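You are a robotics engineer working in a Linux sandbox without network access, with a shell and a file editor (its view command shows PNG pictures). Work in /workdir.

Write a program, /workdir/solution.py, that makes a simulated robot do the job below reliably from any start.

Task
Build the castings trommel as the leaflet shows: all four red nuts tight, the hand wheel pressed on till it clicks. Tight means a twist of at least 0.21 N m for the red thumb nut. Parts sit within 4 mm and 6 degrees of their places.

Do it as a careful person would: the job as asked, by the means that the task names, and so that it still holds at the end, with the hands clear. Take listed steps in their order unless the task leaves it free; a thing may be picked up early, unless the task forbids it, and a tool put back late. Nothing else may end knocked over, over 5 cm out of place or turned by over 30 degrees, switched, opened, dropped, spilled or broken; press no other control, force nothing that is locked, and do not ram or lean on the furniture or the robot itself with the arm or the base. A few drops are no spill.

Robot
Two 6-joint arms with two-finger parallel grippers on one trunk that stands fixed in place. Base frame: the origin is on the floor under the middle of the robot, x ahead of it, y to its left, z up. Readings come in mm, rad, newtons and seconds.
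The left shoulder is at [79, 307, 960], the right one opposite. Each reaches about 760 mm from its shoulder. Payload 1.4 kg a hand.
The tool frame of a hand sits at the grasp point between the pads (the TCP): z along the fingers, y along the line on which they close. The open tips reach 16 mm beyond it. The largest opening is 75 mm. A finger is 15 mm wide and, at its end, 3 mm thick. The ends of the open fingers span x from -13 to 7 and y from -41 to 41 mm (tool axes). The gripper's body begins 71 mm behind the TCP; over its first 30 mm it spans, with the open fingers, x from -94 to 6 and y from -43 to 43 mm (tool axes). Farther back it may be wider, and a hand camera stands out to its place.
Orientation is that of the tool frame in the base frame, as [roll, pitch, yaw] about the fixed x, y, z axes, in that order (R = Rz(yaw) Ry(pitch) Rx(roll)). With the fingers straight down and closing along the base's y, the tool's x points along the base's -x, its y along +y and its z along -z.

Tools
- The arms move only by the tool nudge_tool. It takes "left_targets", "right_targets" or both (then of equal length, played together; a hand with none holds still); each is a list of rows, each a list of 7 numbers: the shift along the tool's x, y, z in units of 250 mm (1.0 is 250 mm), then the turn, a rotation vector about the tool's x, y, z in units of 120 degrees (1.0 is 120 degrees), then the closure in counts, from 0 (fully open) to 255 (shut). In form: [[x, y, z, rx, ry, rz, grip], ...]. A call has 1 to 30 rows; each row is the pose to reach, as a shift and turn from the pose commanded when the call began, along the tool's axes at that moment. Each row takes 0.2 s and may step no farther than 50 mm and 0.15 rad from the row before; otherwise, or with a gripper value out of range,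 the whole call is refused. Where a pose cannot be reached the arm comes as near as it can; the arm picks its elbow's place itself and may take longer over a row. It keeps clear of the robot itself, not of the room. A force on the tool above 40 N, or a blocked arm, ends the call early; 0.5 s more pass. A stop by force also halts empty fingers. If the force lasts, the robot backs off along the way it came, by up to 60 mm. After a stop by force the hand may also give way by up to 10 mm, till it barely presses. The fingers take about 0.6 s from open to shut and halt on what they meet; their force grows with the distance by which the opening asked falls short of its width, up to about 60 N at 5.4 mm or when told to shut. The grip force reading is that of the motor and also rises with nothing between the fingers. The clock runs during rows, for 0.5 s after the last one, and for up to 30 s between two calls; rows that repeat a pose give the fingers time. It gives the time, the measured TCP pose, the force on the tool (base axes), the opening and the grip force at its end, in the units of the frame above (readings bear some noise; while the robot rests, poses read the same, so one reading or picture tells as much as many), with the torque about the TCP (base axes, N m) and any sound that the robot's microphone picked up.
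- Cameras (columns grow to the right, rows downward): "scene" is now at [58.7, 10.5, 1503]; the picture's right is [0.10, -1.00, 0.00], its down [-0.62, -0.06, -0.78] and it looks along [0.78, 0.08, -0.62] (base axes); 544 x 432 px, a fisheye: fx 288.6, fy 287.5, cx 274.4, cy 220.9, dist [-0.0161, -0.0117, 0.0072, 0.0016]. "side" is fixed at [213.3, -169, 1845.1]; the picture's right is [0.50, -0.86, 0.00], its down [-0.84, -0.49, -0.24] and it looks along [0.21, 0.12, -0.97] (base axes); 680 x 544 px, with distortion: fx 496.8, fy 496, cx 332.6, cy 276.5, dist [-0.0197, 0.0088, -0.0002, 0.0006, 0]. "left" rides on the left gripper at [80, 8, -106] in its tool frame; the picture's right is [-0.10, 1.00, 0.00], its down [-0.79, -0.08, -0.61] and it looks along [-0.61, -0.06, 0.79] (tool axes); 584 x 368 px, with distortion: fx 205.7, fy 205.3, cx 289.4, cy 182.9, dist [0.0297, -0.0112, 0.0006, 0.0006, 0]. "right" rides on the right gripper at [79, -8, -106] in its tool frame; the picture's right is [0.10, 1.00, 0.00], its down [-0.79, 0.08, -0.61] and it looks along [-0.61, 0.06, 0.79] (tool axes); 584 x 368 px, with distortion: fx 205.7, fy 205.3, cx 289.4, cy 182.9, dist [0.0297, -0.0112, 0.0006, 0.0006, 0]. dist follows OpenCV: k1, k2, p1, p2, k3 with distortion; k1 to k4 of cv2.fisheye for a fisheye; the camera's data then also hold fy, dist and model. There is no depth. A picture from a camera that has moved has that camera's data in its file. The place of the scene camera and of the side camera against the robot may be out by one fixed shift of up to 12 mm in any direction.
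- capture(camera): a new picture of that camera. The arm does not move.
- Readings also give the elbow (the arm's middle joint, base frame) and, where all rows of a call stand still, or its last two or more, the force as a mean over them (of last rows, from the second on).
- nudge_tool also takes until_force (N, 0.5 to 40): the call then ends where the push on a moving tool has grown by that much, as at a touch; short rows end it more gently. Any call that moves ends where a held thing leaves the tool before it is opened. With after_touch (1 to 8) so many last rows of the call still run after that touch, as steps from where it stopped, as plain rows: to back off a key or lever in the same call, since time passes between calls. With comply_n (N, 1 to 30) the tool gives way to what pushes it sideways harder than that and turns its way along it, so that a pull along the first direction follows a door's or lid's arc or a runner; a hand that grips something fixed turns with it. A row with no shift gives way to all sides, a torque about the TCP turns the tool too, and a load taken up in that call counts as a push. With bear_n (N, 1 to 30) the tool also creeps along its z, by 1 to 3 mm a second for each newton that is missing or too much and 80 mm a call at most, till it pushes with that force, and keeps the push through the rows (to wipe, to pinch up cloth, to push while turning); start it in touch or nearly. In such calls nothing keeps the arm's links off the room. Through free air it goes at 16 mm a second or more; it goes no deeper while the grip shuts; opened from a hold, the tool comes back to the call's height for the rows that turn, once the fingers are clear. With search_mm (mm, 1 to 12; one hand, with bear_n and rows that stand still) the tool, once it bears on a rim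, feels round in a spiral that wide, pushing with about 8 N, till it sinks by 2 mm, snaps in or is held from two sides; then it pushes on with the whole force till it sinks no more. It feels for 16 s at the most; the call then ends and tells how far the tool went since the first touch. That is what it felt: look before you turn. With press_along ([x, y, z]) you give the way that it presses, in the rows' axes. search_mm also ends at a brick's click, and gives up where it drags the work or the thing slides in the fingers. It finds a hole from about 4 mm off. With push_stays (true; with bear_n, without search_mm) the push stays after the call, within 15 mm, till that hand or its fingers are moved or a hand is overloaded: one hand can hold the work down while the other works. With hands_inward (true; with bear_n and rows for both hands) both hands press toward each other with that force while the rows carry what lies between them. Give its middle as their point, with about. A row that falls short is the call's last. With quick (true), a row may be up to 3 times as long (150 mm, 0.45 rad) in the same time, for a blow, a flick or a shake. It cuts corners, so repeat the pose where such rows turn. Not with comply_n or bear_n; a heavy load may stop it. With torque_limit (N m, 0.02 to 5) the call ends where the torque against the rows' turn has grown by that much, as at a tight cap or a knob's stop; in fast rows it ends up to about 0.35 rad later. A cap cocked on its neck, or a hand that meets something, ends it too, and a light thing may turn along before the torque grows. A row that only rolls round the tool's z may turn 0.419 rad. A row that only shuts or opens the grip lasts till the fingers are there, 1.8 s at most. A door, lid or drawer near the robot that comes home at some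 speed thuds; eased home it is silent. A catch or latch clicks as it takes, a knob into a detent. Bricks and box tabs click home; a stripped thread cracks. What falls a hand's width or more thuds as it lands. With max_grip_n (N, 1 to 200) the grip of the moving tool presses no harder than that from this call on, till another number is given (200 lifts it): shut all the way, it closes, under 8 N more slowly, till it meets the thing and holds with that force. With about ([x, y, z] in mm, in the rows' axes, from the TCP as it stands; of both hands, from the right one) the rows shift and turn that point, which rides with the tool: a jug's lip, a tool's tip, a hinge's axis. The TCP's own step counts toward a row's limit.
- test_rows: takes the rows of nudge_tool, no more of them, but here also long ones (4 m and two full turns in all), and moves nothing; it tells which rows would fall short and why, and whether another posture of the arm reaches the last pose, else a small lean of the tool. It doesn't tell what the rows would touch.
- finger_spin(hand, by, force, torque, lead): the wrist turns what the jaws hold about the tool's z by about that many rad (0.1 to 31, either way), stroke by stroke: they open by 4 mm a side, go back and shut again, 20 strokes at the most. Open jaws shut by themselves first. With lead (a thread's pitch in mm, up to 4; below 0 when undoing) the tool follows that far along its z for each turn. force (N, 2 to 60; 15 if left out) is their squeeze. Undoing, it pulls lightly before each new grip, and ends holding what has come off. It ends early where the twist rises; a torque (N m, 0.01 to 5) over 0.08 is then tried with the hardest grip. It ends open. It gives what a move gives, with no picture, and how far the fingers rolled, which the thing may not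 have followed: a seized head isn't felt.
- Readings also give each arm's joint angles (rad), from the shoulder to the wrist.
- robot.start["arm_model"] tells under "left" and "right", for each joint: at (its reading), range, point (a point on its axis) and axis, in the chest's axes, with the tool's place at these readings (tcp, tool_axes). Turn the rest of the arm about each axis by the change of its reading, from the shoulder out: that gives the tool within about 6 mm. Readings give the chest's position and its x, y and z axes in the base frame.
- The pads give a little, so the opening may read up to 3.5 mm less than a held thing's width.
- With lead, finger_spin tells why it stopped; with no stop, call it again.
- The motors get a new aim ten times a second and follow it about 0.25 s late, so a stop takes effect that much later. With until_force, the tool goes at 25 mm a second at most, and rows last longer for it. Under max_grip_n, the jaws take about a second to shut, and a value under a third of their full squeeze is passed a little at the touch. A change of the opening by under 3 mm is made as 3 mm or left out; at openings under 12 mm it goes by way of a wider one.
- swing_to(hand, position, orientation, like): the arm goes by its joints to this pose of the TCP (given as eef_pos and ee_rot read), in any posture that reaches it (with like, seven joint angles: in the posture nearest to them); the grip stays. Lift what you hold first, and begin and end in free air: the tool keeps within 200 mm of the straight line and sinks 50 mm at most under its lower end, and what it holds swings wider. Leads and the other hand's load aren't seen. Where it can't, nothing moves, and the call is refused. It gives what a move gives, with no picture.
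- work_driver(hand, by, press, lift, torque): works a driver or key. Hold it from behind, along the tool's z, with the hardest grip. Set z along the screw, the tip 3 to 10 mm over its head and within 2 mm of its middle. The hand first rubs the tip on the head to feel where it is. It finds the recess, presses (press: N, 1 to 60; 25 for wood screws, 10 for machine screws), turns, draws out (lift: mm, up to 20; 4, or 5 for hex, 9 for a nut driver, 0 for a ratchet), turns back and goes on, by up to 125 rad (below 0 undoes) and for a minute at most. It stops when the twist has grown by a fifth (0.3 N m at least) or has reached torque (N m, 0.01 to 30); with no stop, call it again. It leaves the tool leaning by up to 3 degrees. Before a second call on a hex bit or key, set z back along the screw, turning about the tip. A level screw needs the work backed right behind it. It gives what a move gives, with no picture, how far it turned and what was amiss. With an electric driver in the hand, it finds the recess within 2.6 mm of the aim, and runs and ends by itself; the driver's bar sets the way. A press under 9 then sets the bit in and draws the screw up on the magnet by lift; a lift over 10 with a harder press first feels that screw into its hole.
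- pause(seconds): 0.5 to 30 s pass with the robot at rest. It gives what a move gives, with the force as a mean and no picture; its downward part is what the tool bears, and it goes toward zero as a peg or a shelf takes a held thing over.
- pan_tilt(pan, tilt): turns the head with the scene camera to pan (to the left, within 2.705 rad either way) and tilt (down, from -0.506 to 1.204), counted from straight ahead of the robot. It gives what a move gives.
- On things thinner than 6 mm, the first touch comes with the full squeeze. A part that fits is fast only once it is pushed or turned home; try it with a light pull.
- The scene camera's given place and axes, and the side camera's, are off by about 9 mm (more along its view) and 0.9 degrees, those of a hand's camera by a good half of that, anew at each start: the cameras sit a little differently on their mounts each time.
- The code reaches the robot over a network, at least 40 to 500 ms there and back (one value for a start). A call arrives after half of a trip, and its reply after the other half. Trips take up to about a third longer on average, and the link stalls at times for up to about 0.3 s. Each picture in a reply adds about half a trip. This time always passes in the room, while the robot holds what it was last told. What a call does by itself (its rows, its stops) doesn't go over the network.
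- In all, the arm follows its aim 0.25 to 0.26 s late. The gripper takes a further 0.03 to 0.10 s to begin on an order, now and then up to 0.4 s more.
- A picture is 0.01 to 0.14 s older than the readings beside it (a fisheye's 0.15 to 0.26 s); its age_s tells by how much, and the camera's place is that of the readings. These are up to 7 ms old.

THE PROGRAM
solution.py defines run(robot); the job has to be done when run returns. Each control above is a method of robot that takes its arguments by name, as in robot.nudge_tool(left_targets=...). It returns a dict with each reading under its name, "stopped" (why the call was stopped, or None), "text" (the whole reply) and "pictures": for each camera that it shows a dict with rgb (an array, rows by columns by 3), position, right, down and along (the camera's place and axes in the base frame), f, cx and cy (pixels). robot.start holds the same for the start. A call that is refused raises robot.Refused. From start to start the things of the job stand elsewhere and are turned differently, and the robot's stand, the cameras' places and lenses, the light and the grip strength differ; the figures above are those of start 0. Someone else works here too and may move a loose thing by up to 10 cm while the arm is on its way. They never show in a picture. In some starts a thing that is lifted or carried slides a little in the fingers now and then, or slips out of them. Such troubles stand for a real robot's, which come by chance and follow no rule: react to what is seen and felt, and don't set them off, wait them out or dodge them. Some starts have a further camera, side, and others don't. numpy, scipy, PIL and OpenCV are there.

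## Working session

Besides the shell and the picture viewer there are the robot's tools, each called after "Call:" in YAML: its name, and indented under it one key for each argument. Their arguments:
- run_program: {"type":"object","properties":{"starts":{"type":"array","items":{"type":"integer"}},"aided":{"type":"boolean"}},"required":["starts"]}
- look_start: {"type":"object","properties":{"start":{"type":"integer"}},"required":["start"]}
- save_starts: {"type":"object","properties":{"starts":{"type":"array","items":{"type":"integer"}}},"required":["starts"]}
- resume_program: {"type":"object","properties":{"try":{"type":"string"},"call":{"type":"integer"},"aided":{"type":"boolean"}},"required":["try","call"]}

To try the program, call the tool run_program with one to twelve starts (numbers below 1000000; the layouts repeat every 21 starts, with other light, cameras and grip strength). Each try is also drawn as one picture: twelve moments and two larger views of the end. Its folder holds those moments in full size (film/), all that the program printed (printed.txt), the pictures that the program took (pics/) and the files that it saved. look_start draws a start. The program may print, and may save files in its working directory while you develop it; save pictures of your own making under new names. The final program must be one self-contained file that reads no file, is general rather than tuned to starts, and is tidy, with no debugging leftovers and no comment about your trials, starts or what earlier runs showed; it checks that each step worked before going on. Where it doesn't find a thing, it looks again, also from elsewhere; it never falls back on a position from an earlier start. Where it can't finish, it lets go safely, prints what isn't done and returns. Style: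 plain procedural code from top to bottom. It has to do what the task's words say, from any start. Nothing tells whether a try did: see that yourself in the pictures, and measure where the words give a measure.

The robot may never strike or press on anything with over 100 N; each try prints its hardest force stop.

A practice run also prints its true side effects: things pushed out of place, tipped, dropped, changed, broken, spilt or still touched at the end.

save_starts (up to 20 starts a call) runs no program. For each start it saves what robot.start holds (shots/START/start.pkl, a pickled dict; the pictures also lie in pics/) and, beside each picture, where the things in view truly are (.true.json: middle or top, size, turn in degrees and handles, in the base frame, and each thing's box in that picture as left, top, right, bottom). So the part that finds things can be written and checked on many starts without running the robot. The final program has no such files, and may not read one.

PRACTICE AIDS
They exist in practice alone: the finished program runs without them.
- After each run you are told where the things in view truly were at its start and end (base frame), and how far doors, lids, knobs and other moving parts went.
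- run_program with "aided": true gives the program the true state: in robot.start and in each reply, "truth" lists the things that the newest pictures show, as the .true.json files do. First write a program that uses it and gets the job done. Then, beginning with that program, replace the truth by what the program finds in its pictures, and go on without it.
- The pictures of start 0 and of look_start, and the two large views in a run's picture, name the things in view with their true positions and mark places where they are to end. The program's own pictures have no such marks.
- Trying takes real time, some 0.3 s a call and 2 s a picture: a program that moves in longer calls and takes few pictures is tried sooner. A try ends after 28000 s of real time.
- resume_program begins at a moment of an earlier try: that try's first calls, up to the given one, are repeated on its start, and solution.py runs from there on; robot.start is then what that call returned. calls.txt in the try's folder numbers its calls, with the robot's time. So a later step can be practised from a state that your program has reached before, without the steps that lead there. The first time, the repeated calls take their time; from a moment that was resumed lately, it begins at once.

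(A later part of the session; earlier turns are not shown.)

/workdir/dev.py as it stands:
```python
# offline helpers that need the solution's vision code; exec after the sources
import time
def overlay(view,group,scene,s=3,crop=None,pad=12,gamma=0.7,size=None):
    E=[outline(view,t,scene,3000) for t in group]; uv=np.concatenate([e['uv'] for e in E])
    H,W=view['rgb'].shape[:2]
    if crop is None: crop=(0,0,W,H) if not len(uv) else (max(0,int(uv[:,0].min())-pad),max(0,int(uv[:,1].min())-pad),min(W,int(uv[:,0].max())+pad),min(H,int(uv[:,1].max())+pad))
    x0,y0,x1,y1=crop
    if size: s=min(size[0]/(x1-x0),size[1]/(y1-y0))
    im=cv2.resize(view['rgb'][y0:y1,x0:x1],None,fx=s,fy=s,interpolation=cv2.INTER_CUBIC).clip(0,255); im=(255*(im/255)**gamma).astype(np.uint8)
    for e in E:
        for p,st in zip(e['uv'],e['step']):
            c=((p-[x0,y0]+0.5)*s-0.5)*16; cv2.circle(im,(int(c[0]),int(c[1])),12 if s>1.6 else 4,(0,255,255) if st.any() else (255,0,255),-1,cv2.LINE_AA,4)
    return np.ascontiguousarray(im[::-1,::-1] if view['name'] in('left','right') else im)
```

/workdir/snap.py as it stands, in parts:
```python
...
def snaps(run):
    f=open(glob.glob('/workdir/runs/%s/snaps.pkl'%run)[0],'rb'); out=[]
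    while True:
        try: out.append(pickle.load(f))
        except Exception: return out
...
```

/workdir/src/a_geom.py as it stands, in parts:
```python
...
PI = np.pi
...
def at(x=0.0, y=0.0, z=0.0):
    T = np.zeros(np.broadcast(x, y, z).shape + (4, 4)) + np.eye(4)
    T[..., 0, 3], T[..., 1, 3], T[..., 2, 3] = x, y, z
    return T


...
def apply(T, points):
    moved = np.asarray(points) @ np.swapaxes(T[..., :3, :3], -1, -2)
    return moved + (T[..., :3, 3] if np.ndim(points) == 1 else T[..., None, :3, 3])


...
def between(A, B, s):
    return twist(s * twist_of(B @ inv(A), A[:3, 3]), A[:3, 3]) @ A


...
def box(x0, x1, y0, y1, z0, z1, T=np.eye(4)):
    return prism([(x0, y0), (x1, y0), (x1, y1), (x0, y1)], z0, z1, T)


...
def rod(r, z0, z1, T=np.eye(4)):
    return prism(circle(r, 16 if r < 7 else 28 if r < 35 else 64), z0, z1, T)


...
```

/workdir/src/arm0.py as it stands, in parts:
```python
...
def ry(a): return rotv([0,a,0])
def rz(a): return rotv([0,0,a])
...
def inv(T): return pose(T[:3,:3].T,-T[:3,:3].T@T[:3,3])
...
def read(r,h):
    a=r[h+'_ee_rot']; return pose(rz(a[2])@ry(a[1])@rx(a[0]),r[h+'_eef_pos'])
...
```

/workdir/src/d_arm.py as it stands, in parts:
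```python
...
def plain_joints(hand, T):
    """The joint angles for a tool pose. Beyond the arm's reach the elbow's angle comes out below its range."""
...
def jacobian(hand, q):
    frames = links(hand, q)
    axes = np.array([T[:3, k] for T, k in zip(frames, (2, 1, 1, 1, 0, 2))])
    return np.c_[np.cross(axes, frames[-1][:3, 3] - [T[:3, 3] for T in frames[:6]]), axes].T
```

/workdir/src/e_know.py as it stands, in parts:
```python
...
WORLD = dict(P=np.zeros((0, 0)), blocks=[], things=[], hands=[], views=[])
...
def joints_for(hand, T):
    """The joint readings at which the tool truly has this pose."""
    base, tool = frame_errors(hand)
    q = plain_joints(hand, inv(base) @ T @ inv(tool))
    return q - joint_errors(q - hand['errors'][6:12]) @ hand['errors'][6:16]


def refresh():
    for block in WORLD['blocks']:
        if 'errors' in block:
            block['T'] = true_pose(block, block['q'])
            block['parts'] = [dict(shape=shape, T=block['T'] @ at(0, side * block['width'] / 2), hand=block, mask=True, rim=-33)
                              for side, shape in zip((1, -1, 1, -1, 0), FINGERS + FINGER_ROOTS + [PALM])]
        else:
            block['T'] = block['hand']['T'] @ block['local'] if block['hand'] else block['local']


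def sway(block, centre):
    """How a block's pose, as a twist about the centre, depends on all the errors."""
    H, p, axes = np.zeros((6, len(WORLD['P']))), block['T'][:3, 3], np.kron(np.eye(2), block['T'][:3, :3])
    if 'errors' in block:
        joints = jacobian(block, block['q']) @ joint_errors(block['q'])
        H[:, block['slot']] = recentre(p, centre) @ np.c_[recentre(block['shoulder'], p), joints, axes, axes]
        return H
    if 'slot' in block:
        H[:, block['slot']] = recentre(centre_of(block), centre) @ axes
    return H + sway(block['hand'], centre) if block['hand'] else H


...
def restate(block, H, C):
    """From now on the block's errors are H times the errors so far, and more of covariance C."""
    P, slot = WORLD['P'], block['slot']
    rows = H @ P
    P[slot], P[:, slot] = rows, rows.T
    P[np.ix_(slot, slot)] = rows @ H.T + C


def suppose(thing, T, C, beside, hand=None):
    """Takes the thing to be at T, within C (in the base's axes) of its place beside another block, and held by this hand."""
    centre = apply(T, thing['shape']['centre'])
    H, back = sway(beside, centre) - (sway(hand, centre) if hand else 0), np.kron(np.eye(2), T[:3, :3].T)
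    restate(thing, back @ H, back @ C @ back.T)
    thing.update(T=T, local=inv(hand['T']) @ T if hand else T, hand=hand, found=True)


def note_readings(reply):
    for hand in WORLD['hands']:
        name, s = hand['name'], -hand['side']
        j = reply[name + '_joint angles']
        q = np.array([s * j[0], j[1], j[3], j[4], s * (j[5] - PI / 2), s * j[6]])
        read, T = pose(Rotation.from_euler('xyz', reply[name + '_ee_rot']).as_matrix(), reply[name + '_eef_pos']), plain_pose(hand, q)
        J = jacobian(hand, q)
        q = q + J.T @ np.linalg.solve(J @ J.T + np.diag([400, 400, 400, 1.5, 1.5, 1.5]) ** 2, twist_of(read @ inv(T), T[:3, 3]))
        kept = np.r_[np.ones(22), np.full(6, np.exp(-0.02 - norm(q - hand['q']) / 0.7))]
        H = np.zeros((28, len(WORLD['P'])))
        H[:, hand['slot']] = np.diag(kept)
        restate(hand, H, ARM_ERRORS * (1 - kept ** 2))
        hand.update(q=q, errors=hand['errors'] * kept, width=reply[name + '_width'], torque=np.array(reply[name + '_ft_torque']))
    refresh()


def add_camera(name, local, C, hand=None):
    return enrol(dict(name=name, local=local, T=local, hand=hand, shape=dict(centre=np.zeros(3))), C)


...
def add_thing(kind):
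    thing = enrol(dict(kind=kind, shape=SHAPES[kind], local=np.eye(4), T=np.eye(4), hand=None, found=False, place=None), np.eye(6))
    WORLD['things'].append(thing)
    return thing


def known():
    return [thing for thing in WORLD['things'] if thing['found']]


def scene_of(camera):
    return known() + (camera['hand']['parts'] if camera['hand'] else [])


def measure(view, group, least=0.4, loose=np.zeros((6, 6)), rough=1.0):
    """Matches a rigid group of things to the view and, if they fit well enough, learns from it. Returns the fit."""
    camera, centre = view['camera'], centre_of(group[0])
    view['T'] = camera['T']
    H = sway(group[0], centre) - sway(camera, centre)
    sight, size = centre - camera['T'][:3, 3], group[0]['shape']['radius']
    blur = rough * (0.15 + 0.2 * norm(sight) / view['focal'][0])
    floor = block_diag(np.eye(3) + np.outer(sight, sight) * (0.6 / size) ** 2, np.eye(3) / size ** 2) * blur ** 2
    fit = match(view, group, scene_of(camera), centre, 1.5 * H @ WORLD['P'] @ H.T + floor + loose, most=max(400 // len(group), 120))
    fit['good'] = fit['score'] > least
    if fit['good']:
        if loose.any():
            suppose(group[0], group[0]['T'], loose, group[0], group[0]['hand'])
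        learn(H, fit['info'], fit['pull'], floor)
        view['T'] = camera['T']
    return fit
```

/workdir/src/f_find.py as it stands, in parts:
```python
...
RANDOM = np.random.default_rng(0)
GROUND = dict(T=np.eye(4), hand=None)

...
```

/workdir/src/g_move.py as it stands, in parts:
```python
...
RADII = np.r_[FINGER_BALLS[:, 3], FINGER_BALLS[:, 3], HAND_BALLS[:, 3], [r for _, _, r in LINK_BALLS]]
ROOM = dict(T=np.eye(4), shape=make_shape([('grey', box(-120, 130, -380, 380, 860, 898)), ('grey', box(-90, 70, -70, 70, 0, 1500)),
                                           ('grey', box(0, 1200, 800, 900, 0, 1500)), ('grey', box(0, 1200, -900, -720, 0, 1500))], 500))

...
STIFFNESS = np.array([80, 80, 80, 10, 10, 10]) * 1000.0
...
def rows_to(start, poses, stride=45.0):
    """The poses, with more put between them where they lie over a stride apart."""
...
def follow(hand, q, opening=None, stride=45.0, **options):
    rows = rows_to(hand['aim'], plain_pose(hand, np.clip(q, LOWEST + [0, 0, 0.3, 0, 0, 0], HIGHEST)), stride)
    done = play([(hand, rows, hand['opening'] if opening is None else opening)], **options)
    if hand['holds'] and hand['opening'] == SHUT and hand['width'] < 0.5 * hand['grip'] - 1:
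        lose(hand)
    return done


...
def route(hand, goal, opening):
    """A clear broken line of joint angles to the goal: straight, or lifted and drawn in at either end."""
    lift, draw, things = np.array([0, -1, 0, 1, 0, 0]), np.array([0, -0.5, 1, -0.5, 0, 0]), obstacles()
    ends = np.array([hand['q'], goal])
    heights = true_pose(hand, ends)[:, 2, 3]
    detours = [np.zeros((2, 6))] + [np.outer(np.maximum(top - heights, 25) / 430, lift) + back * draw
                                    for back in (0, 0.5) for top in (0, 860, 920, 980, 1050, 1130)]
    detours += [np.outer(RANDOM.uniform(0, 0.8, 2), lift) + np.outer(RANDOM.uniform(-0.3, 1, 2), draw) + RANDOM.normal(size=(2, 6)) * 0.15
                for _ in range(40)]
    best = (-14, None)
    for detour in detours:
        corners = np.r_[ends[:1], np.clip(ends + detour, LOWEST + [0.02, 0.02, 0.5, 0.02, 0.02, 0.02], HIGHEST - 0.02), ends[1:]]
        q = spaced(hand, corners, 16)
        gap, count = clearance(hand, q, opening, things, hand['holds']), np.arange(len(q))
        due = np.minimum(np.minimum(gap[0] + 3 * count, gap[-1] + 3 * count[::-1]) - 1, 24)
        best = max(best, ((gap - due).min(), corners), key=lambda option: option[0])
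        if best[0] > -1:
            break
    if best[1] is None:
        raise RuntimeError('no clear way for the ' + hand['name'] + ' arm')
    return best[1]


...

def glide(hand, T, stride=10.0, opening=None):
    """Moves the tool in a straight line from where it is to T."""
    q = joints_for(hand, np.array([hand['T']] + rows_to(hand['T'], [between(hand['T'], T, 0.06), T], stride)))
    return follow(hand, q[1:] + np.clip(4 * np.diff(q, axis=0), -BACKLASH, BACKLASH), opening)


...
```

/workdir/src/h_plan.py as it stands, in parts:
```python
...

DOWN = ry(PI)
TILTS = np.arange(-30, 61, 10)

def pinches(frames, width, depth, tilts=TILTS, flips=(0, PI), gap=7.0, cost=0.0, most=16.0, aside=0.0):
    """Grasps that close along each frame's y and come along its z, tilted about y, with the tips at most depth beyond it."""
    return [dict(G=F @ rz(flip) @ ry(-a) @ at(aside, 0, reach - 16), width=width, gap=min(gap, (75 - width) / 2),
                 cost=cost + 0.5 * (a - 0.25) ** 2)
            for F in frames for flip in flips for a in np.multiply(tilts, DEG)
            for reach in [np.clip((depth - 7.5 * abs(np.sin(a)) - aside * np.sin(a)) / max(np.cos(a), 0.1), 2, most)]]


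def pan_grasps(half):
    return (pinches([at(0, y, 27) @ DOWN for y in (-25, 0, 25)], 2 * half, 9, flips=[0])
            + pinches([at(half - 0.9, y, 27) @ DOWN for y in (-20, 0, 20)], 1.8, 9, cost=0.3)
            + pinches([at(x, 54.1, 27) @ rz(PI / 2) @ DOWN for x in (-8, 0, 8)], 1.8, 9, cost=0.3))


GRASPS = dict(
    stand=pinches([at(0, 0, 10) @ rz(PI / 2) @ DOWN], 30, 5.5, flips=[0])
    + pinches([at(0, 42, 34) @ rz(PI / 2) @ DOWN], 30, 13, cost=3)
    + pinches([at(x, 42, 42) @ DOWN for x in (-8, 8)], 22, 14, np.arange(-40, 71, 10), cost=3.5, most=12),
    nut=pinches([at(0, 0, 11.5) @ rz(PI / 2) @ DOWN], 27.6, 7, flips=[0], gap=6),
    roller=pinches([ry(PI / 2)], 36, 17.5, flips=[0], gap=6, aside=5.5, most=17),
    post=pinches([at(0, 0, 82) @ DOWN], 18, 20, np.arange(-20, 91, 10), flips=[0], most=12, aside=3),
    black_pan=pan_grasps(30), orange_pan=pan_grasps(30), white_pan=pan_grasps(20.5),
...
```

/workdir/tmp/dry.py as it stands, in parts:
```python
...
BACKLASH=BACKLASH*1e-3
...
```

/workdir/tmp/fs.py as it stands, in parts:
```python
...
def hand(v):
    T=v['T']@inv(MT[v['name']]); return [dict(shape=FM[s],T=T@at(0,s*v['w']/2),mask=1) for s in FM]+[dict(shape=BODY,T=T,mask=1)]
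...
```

View /workdir/start0/pics/000_scene.png

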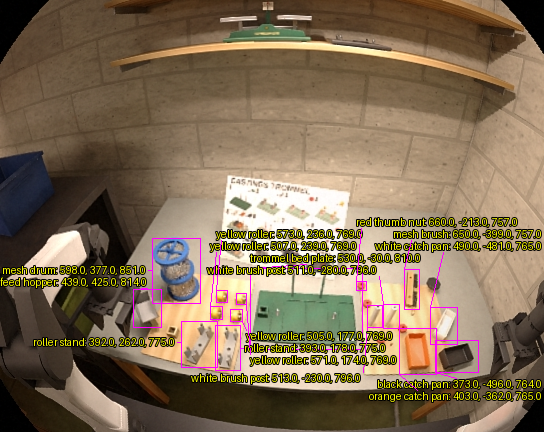

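```bash
cd /workdir && cat load.py; cat > tmp/lag.py <<'E'
import sys,glob,pickle; sys.path.insert(0,'/workdir')
from load import *
np.set_printoptions(precision=1,suppress=True,linewidth=200)
def recs(d):
    f=open(d+'/snaps.pkl','rb')
    while True:
        try: yield pickle.load(f)
        except Exception: return
H=[dict(name='left',shoulder=np.array([60,300,960.])),dict(name='right',shoulder=np.array([60,-300,960.]))]
if __name__=='__main__':
  for d in sys.argv[1:]:
    print(d)
    for r in recs('runs/'+d):
        if r.get('call')=='nudge_tool':
            for i,h in enumerate(H):
                if h['name']+'_targets' in r['k'] and r['n']<45:
                    q=r['q'][i]; lag=(plain_joints(h,r['aim'][i])-q)*1000
                    w=np.r_[r['r'][h['name']+'_force'],np.array(r['r'][h['name']+'_ft_torque'])*1000]
                    tau=-jacobian(h,q).T@w/STIFFNESS*1000
                    print('%3d'%r['n'],h['name'][0],'%2d'%len(r['k'][h['name']+'_targets']),' '.join('%5.1f'%x for x in lag),' | ',' '.join('%5.1f'%x for x in tau))
E
export OMP_NUM_THREADS=1 OPENBLAS_NUM_THREADS=1; python3 tmp/lag.py 010_start117 010_start33
```

```text
import sys,os,glob; sys.path.insert(0,'/workdir')
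from common import *
for _f in sorted(glob.glob('/workdir/src/[a-z]_*.py')): exec(compile(open(_f).read(),_f,'exec'))
exec(open('/workdir/dev.py').read())
cv2.setNumThreads(1)
NAMES={'trommel bed plate':'bed','roller stand':'stand','white brush post':'post','yellow roller':'roller','black catch pan':'black_pan','orange catch pan':'orange_pan','white catch pan':'white_pan','mesh brush':'brush','mesh drum':'drum','feed hopper':'hopper','red thumb nut':'nut'}
def reset():
    WORLD.clear(); WORLD.update(P=np.zeros((0,0)),blocks=[],things=[],hands=[],views=[])
def true_T(t):
    k=NAMES[t['name']]; return at(*t['centre'])@rz(t['yaw']*DEG)@(ry(PI/2) if k=='roller' else np.eye(4))@at(*-SHAPES[k]['centre'][:2],-(70 if k=='bed' else SHAPES[k]['centre'][2]))
010_start117
  1 l 18   2.7   0.1  -5.8   6.1  -4.4 -10.0  |    3.6   3.7   5.5  11.6 -12.6  -0.4
  2 r 15   1.0   1.9  -4.1   2.9   1.5   9.0  |   -5.1 -12.8 -31.7 -156.3  22.7 -11.8
  6 r 14   2.0  13.3 -12.3  10.7   0.5  -2.1  |    1.2   0.4  -8.3 -76.4  -1.1   3.2
  8 r 12  -2.0  -2.2  12.1  -4.8   0.0  -0.2  |   -2.6 -13.1 -13.7 -66.5  13.0 -10.2
 10 r 16  -3.9  -0.2  -7.4   7.1  -4.3   8.3  |    2.8 -10.7 -18.0 -96.7 -21.1  15.7
 12 r 11   4.0  -0.3   3.8  -3.1   1.8  -3.2  |    4.8   6.8  16.0  49.8 -24.6  10.2
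 14 r 10  -3.7  -4.7  -5.6  -3.7  -2.3  -0.3  |   -3.3  -6.4  -2.5  14.6  17.7  -8.9
 15 l 13  -3.4   7.9  -0.1   4.1  -2.1   0.4  |   -3.9   2.5  -4.4 -57.7  12.4  -4.7
 17 l 10   4.9   6.4  -0.2   0.9  -0.2   3.9  |    2.5  -7.9 -14.3 -104.3 -12.1  10.0
 19 l 16   4.1  -6.6   4.8   4.1   2.8  -3.6  |    1.0   0.7   9.7  85.6  -0.7   1.9
 21 l 11  -3.4  -7.9   8.2 -10.4  -1.9   6.8  |   -2.0  -0.0   4.4  28.2   6.6   1.9
 23 l 19  -3.0   4.7   2.2 -11.6   4.4  -0.2  |    1.8   1.2 -15.1 -91.8 -21.7  16.2
 25 l  8  -3.7   7.1  -3.2  -7.7  -6.9  -9.5  |    0.0  -1.3  -4.2 -24.1  -3.9   1.0
 26 l  8  -3.0  10.3 -10.9  -8.3  -0.7  -0.3  |    0.4   2.6  -5.4 -36.6 -14.3   8.2
 27 l  2  -3.8   9.3  -9.9  -8.0  -1.4  -0.8  |   -0.3   0.5  -3.9 -22.5  -6.3   5.3
 28 l  6  -2.1 -10.7  -7.4  -3.4   0.7  -1.3  |    2.3 -13.2 -10.6 -32.0   1.7  -1.1
 29 l 18   0.2   7.6  -1.1 -13.3  -4.0  -5.0  |    4.5  -1.1  -4.3 -25.4  -8.8  -4.1
 31 l  7  -2.1   7.4  -0.1  -7.9   3.2  -1.5  |   -2.3   9.1   4.0  -2.3  11.1 -10.3
 33 l 10  -5.3  17.1  23.9 -11.8  -6.0  -5.9  |    1.2  16.3  13.1  27.8  -0.2  -5.9
 34 l 18  -5.1  19.1   2.4   7.5  -5.6 -10.1  |   -5.1   3.1  -9.9 -62.8  22.1 -14.5
 35 l  8  -8.0   8.9  11.4 -17.6  -7.4  -5.4  |   -1.9   4.6   0.6  -8.4  10.3  -5.9
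 37 l 10  -1.8  16.4  20.5  -3.1   2.4  -3.6  |   -1.5  18.9  20.6  59.3   4.8  -7.8
 38 l 18  -4.7  -1.8  17.4  12.0   0.7  -5.9  |   -1.0   2.2  11.6  54.0  -7.1  -2.5
 39 l  8  -4.5   8.2   7.9  -5.1  -6.5  -2.7  |   -2.7   6.3   5.5  14.6  12.0  -7.6
 41 l 10  -4.3  16.2  23.9 -10.2  -0.8  -6.3  |   -2.3  20.7  17.3  43.6  13.4 -12.1
 42 l 18  -4.8   4.0  17.1  10.7   5.1 -13.3  |    0.7   5.1  10.6  41.7  -4.6  -7.5
 43 l  8  -1.8   7.5   9.1  -9.3  -0.3  -9.5  |   -3.7   7.2   5.2   8.8  13.2  -9.1
010_start33
  1 l 16   5.8   4.7  -6.4  -1.3  -3.6  -2.0  |   -1.4 -16.9 -36.6 -170.9   3.4 -11.2
  2 r 16  -1.5  -3.4   0.4   2.9  -0.1   5.2  |  -10.5   4.4  -1.2 -40.4  48.3 -27.1
  6 r 14   1.7   9.6  -8.7   9.3   0.3  -1.9  |    2.6  -2.5  -5.3 -30.0 -12.3  10.4
  8 r 12  -0.9   1.6  -3.2   0.9   1.7   1.7  |   -0.0 -18.2 -34.3 -247.5  14.1 -29.2
 10 r 16  -3.9  -9.0   7.6   0.0  -3.0   1.3  |    2.2   4.8   6.7  34.6  -7.9   6.1
 12 r 11   3.4  -2.7   5.6  -9.1   0.1  -1.4  |    2.5  -3.2  -2.0   9.8 -11.6  -3.5
 14 r 10  -3.3  -2.7  -0.6  -5.7  -1.7  -0.2  |   -3.4   0.4   0.4   0.0  18.3  -8.2
 15 l 13  -4.7   3.9   1.8  -1.0  -2.0  -1.6  |    3.0  -5.4 -24.4 -177.5 -13.1  12.9
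 17 l 10   6.3   1.1 -10.4   3.8   1.7   3.9  |    0.2   4.6  12.4  99.8   3.0  -7.1
 19 l 16   4.7  -9.5   1.2   4.6   4.4  -3.9  |    0.5   3.9   9.5  62.1  -1.7   0.6
 21 l 11  -3.8  -2.4   4.1  -6.6  -0.0   1.9  |   -0.8   1.9   8.0  35.6   6.9  -2.3
 23 l 18   0.5  -5.2   3.0  -3.0   1.8   5.6  |   -0.0   4.0  11.1  48.3   0.4  -5.7
 25 l  8  -2.7   5.6   1.2  -1.1   4.6  -4.1  |   -1.8   4.0   3.1 -15.9  20.7  -0.1
 26 l  8  -8.1   5.3  12.6 -14.0   4.9  -7.6  |   -2.7   1.9   0.3 -11.6  24.7   3.9
 27 l  2  -9.4   5.4   9.6  -8.8  -0.3  -9.0  |   -0.9  -0.4  -2.3 -18.4  12.0   1.2
 28 l  6  -1.2  -4.9  -0.6  -0.9   1.8   2.0  |   -1.1  -8.3  -8.8   6.9   1.2  -0.2
 29 l 21  -4.7  -0.5  12.7 -12.6   4.0   2.8  |    1.7   0.8   0.7  -2.5  -6.7   3.2
 31 l  7  -9.2   3.2  11.5 -12.3  -5.8  -6.6  |    0.7  -2.1  -3.5 -19.5  -6.8   0.1
 33 l  9  -3.2  11.8   8.0 -10.7  -4.6  -7.0  |    0.7  -1.5  -0.2   1.3  -5.7  -1.5
 34 l  8  -2.2  26.3  21.7 -34.7   0.1  -2.1  |   -1.1  35.3  33.3  73.3  -1.7 -11.3
 35 l  9  -1.0  26.3  10.2 -34.2   1.8   0.7  |   -1.0  15.9   0.9 -59.8  -0.1  13.6
 37 l  2   0.9  15.4  10.3 -20.5   4.8   2.4  |    2.1   2.5  -1.8 -28.2  -9.0   3.9
 38 l  6   4.1  -3.4   8.6  -3.6  -0.6   4.1  |    1.9  -9.5  -6.2   3.4 -13.4   5.7
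 40 l 10   0.2  -5.1  12.3  -3.8  -4.3  -5.8  |    3.0   2.8   8.5  35.1 -19.1   0.1
 42 l  8  -0.3  11.8   7.8  -4.9   3.9  -5.2  |    2.8   0.5  -0.1 -11.3 -14.8   5.0
 43 l  8   5.4   4.1  13.2 -13.0   5.9   9.2  |   -0.3  -0.3  -2.4 -16.7   1.7   0.9
 44 l  2   7.2   1.7  11.7 -11.4   6.0   9.4  |    1.8   3.3   2.6  -8.2  -8.2   0.8
```

```bash
cd /workdir && mkdir -p old && mv src/arm0.py src/e1.py src/e2.py src/e3.py src/ex.py old/ && cp -r src old/src_ctx4
python3 - <<'E'
import re
def sub(f,a,b,n=1):
    s=open(f).read(); assert a in s,(f,a); open(f,'w').write(s.replace(a,b) if n==0 else s.replace(a,b,n))
f='src/e_know.py'
sub(f,"block['T'] = block['hand']['T'] @ block['local'] if block['hand'] else block['local']","block['T'] = block['on']['T'] @ block['local'] if block['on'] else block['local']")
sub(f,"return H + sway(block['hand'], centre) if block['hand'] else H","return H + sway(block['on'], centre) if block['on'] else H")
s=open(f).read(); i=s.index('def suppose'); j=s.index('def note_readings')
s=s[:i]+'''def suppose(thing, T, C, beside, on=None, kept=np.eye(6)):
    """Takes the thing to be at T, within C (in the base's axes) of its place beside a block, and to ride on a hand or the bed."""
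    centre = apply(T, thing['shape']['centre'])
    H, back = sway(beside, centre) - (sway(on, centre) if on else 0), np.kron(np.eye(2), T[:3, :3].T)
    restate(thing, back @ kept @ H, back @ C @ back.T)
    thing.update(local=inv(on['T']) @ T if on else T, on=on, hand=on if on and 'errors' in on else None, found=True)
    refresh()


def loosen(thing, C):
    suppose(thing, thing['T'], C, thing, thing['on'])


'''+s[j:]
open(f,'w').write(s)
sub(f,"T=local, hand=hand, shape","T=local, on=hand, hand=hand, shape")
sub(f,"T=np.eye(4), hand=None, found=False","T=np.eye(4), on=None, hand=None, found=False")
sub(f,"suppose(group[0], group[0]['T'], loose, group[0], group[0]['hand'])","loosen(group[0], loose)")
sub(f,'''def scene_of(camera):
    return known() + (camera['hand']['parts'] if camera['hand'] else [])''','''def scene_of(camera):
    return known() + [part for hand in WORLD['hands'] for part in hand['parts'] if camera['hand']]''')
sub('src/f_find.py',"GROUND = dict(T=np.eye(4), hand=None)","GROUND = dict(T=np.eye(4), on=None)")
f='src/g_move.py'
sub(f,"""[('grey', box(-120, 130, -380, 380, 860, 898)), ('grey', box(-90, 70, -70, 70, 0, 1500)),
""","""[('grey', box(-120, 180, -435, 435, 796, 868)), ('grey', box(-90, 45, -80, 80, 0, 1500)),
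                                           ('grey', rod(76, 860, 965, at(60, 300))), ('grey', rod(76, 860, 965, at(60, -300))),
""")
sub(f,"best = (-14, None)","best = (-np.inf, None)")
sub(f,"""        best = max(best, ((gap - due).min(), corners), key=lambda option: option[0])
""","""        if gap.min() > min(gap[0], gap[-1], 8) - 2:
            best = max(best, ((gap - due).min(), corners), key=lambda option: option[0])
""")
s=open(f).read(); i=s.index('def glide')
s=s[:i]+'''def leading(hand, poses, force=np.zeros(3)):
    """Joint angles to command, so that the tool goes through the poses against the joints' friction and presses with the force."""
    q = joints_for(hand, np.array(poses))
    lag = np.clip(8 * np.diff(q, axis=0, prepend=[hand['q']]), -BACKLASH, BACKLASH)
    return q + lag + force @ jacobian(hand, q[-1])[:3] / STIFFNESS


def glide(hand, T, stride=10.0, force=np.zeros(3)):
    """Moves the tool in a straight line from where it is to T."""
    return follow(hand, leading(hand, rows_to(hand['T'], [between(hand['T'], T, 0.06), T], stride), force))
'''
open(f,'w').write(s)
f='src/h_plan.py'
s=open(f).read(); i=s.index('def pan_grasps'); j=s.index('    post=pinches')
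s=s[:i]+'''def pan_grasps(half):
    return (pinches([at(0, y, 27) @ ACROSS for y in (-8, 0, 8)], 2 * half, 9, flips=[0])
            + pinches([at(half - 0.9, y, 27) @ ACROSS for y in (-8, 0, 8)], 1.8, 11, cost=0.3)
            + pinches([at(x, 54.1, 27) @ DOWN for x in (-5, 0, 5)], 1.8, 11, cost=0.3))


GRASPS = dict(
    stand=pinches([at(0, 0, 10) @ ACROSS], 30, 4, flips=[0])
    + pinches([at(0, 42, 34) @ ACROSS], 30, 13, cost=3)
    + pinches([at(x, 42, 42) @ DOWN for x in (-8, 8)], 22, 14, np.arange(-40, 71, 10), cost=3.5, most=12),
    nut=pinches([at(0, 0, 11.5) @ ACROSS], 27.6, 7, np.arange(-10, 56, 5), flips=[0], gap=6),
    roller=pinches([at(-15) @ ry(PI / 2) @ rz(PI / 2)], 18, 6.3, flips=[0], gap=6),
'''+s[j:]
s=s.replace("DOWN = ry(PI)\n","DOWN, ACROSS = ry(PI), rz(PI / 2) @ ry(PI)\n")
open(f,'w').write(s)
E
cat tmp/dry.py; grep -h '\.pic' runs/010_start117/log.txt runs/010_start33/log.txt | awk '$1>22' | cut -c1-110 | head -60; cat snap.py | head -40
```

```text
exec(open('/workdir/load.py').read())
def loadw(s):
    reset(); WORLD.update(pickle.load(open('/workdir/tmp/d%d.pkl'%s,'rb')))
    for t in WORLD['things']: t['shape']=SHAPES[t['kind']]
    for h in WORLD['hands']: h['q']=PARKED*[h['side'],1,1,1,1,1]; h['aim']=plain_pose(h,h['q'])
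    refresh()
CNT=dict(rows=0,calls=0,looks=0)
def play(moves,**o):
    for h,poses,op in moves:
        D=inv(np.r_[[h['aim']],np.asarray(poses)[:-1]])@np.asarray(poses)
        assert norm(D[:,:3,3]).max()<50 and Rotation.from_matrix(D[:,:3,:3]).magnitude().max()<.15
        op=np.broadcast_to(op,len(poses))[-1]
        h.update(aim=poses[-1],opening=op,q=plain_joints(h,poses[-1]),width=op if op else WORLD.get('due',0)); CNT['rows']+=len(poses); CNT['calls']+=1
    refresh(); return True
def look(c): CNT['looks']+=1
def measure(*a,**k): return dict(good=True,score=1)
def level_out(t): pass
OUT=[]
def note(tag,**k):
    if tag.startswith('plan'): OUT.append('%s %s%.1f#%d%s'%(tag[5:8],k['hand'][0],k['cost'],k['k'],'*'*k['spot']))
_pu=pick_up
def pick_up(t,p): WORLD['due']=p['width']; _pu(t,p)
BACKLASH=BACKLASH*1e-3
if sys.argv[0].endswith('dry.py'):
  for s in map(int,sys.argv[1:]):
    loadw(s); OUT.clear(); t0=time.time(); CNT.update(rows=0,calls=0,looks=0)
    bed=the('bed')
    if os.environ.get('PULL'):
        dx=the('table')['T'][0,3]+5-apply(bed['T'],bed['shape']['corners'])[:,0].min(); bed['local']=at(min(dx,0))@bed['local']; refresh()
    for kind,place,entry in STEPS:
        t=[t for t in things_of(kind) if t['place'] is None][0]
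        try: mount(t,bed,place,X if kind=='wheel' else Z,entry)
        except RuntimeError as e:
            OUT.append('FAIL(%s)'%e); t.update(hand=None,local=bed['T']@place,place=place,found=True)
            for h in WORLD['hands']: h.update(holds=None,q=PARKED*[h['side'],1,1,1,1,1]); h['aim']=plain_pose(h,h['q'])
            refresh()
    print(s,'%.0fs'%(time.time()-t0),list(CNT.values()),' '.join(OUT),flush=True)
  24    60   .pic c=left f=fing+:0.91(2.5) right:0.55(2.2) right:0.55(1.8) post:0.59(3.0)
  30    72   .pic c=left f=post:0.62(1.1)
  32    75   .pic c=left f=post:0.63(0.4)
  36    84   .pic c=left f=post:0.62(0.2)
  40    94   .pic c=left f=post:0.60(0.2)
  44   103   .pic c=left f=post:0.63(0.1)
  48   112   .pic c=left f=post:0.61(0.2)
  53   128   .pic c=left f=bed:0.56(3.6) post:0.70(0.5)
  56   131   .pic c=left f=bed:0.60(2.5) post:0.61(2.7)
  58   136   .pic c=left f=fing+:0.92(2.8) right:0.61(1.9) post:0.64(1.7)
  64   148   .pic c=left f=right:0.60(4.6) post:0.64(1.2)
  66   150   .pic c=left f=right:0.64(3.1) post:0.66(0.6)
  70   161   .pic c=left f=bed:0.51(1.4) right:0.54(4.4) post:0.69(0.3)
  73   164   .pic c=left f=bed:0.49(2.2) right:0.49(3.3) post:0.63(2.3)
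  76   174   .pic c=right f=fing+:0.62(1.6) bed+:0.44(3.8) bed:0.60(4.1) right:0.55(0.9) brush:0.69(2.3)
  82   186   .pic c=right f=bed:0.56(4.0) left_:0.59(3.4) brush:0.53(2.1)
  84   189   .pic c=right f=bed:0.57(1.1) left_:0.64(3.4) brush:0.43(0.5)
  88   197   .pic c=right f=bed:0.54(1.0) left_:0.67(3.3) brush:0.48(0.4)
  91   201   .pic c=right f=bed:0.59(1.6) left_:0.59(2.1) brush:0.69(2.6)
  94   211   .pic c=left f=fing+:0.80(1.5) right:0.53(0.6) nut:0.65(1.3)
 100   222   .pic c=left f=bed:0.59(1.9) right:0.50(2.7) nut:0.71(1.7)
 102   225   .pic c=left f=bed:0.58(1.9) right:0.48(2.5) nut:0.64(0.2)
 105   230   .pic c=left f=bed:0.58(0.7) right:0.48(2.7) nut:0.67(0.7)
 107   232   .pic c=left f=bed:0.58(0.8) right:0.48(2.9) nut:0.67(0.5)
 110   235   .pic c=left f=bed:0.66(2.4) right:0.55(2.0) nut:0.59(0.2)
 112   237   .pic c=left f=bed:0.64(0.8) right:0.55(1.2)
 117   245   .pic c=left f=bed:0.62(2.1) right:0.56(1.5) nut:0.20(1.7) nut:0.58(5.4)
 119   246   .pic c=left f=bed:0.65(0.8) right:0.56(1.7)
 124   254   .pic c=left f=bed:0.68(2.2) right:0.57(1.3) nut:0.59(2.9)
 126   256   .pic c=left f=bed:0.66(1.1) right:0.57(1.2)
 131   263   .pic c=left f=bed:0.68(2.4) right:0.56(1.2) nut:0.63(2.7)
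 133   265   .pic c=left f=bed:0.69(1.4) right:0.58(1.6)
 138   272   .pic c=left f=bed:0.68(2.7) right:0.58(1.4) nut:0.64(3.0)
 140   274   .pic c=left f=bed:0.69(2.0) right:0.58(1.5)
  24    61   .pic c=left f=fing+:0.83(1.6) bed:0.60(2.9) left_:0.62(2.6) stand:0.52(1.8)
  30    75   .pic c=left f=bed:0.61(1.9) right:0.47(2.7) stand:0.71(1.0)
  32    78   .pic c=left f=bed:0.58(1.1) right:0.00(0.0) stand:0.69(0.1)
  36    85   .pic c=left f=bed:0.60(0.9) right:0.00(0.0) stand:0.71(0.1)
  39    89   .pic c=left f=bed:0.61(1.8) right:0.50(2.3) stand:0.74(3.3)
  41    92   .pic c=left f=fing+:0.91(1.2) bed:0.60(2.2) left_:0.62(3.1) stand:0.59(1.2)
  47   105   .pic c=left f=bed:0.52(1.2) left_:0.67(3.3) right:0.58(2.0) stand:0.65(1.4)
  49   108   .pic c=left f=bed:0.52(0.8) left_:0.64(1.9) right:0.53(1.9) stand:0.61(0.2)
  53   116   .pic c=left f=bed:0.53(1.6) right:0.50(2.8) stand:0.61(0.1)
  56   119   .pic c=left f=fing+:0.84(1.7) bed:0.54(1.3) left_:0.64(3.5) right:0.60(1.6) stand:0.68(4.1)
  58   124   .pic c=left f=left_:0.68(3.3) rolle:0.66(1.2)
  65   141   .pic c=left f=bed:0.62(0.9) right:0.64(3.2) rolle:0.58(0.3)
  67   144   .pic c=left f=bed:0.59(0.7) right:0.64(2.8) rolle:0.59(0.1)
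  71   152   .pic c=left f=bed:0.58(1.0) right:0.59(3.1) rolle:0.43(0.2)
  74   155   .pic c=left f=bed:0.63(2.0) right:0.64(2.8) rolle:0.64(2.0)
  77   164   .pic c=left f=left_:0.63(2.7) rolle:0.66(0.8)
  83   179   .pic c=left f=bed:0.59(1.4) right:0.71(3.0) rolle:0.49(6.0)
  85   182   .pic c=left f=bed:0.60(0.5) right:0.67(3.1) rolle:0.41(0.5)
  89   190   .pic c=left f=bed:0.57(2.4) right:0.63(4.2) rolle:0.44(0.6)
  92   193   .pic c=left f=bed:0.60(1.5) right:0.70(2.0) rolle:0.29(6.4)
  94   198   .pic c=left f=bed:0.00(0.0) left_:0.61(2.5) rolle:0.61(0.9)
 101   214   .pic c=left f=bed:0.57(0.4) left_:0.74(2.0) rolle:0.50(3.2)
 103   217   .pic c=left f=bed:0.60(1.8) left_:0.72(2.1) rolle:0.49(1.3)
 107   225   .pic c=left f=bed:0.53(0.8) left_:0.80(1.5) rolle:0.50(0.7)
 110   228   .pic c=left f=bed:0.56(1.0) left_:0.74(1.6) rolle:0.59(5.1)
 113   237   .pic c=left f=bed:0.00(0.0) left_:0.64(1.8) rolle:0.62(1.4)
# usage: python3 snap.py RUN n1 n2 ... [--k kind,kind] [--s scale] [--full] [--raw]
exec(open('/workdir/load.py').read())
def snaps(run):
    f=open(glob.glob('/workdir/runs/%s/snaps.pkl'%run)[0],'rb'); out=[]
    while True:
        try: out.append(pickle.load(f))
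        except Exception: return out
def snap_view(p):
    pic=dict(p['pic'],rgb=cv2.imdecode(p['png'],1)); v=make_view(pic,p['name']); v['T']=p['cam'] if p['cam'] is not None else v['given']; return v
def snap_things(p):
    th=[dict(kind=k,shape=SHAPES[k],T=T,held=h) for k,T,h in p['things']]
    parts=[]
    if p['name'] in('left','right'):
        T,w=p['hands'][p['name']=='right'][:2]
        parts=[dict(kind='fing',held=False,shape=shape,T=T@at(0,side*w/2),mask=True,rim=-33) for side,shape in zip((1,-1,1,-1,0),FINGERS+FINGER_ROOTS+[PALM])]
    return th,parts
if __name__=='__main__':
    import argparse
    a=argparse.ArgumentParser(); a.add_argument('run'); a.add_argument('n',type=int,nargs='+'); a.add_argument('--k',default=''); a.add_argument('--s',type=float,default=2); a.add_argument('--crop',default='142,40,442,300'); a.add_argument('--full',action='store_true'); a.add_argument('--raw',action='store_true'); a.add_argument('--cols',type=int,default=2); a.add_argument('--o',default='tmp/v.png')
    a=a.parse_args(); S={p['n']:p for p in snaps(a.run) if 'png' in p}; ims=[]
    for n in a.n:
        p=S[n]; v=snap_view(p); th,parts=snap_things(p)
        g=[t for t in th+parts[:2] if (t['kind'] in a.k.split(',') if a.k else t['kind'] not in('table','leaflet'))]
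        crop=(0,0,*v['rgb'].shape[1::-1]) if a.full else tuple(map(int,a.crop.split(',')))
        if a.raw: g=[dict(th[0],T=at(0,0,-9000),shape=SHAPES['nut'])]
        ims.append(label(overlay(v,g,th+parts,a.s,crop),n))
    save(a.o,grid(ims,a.cols))
```

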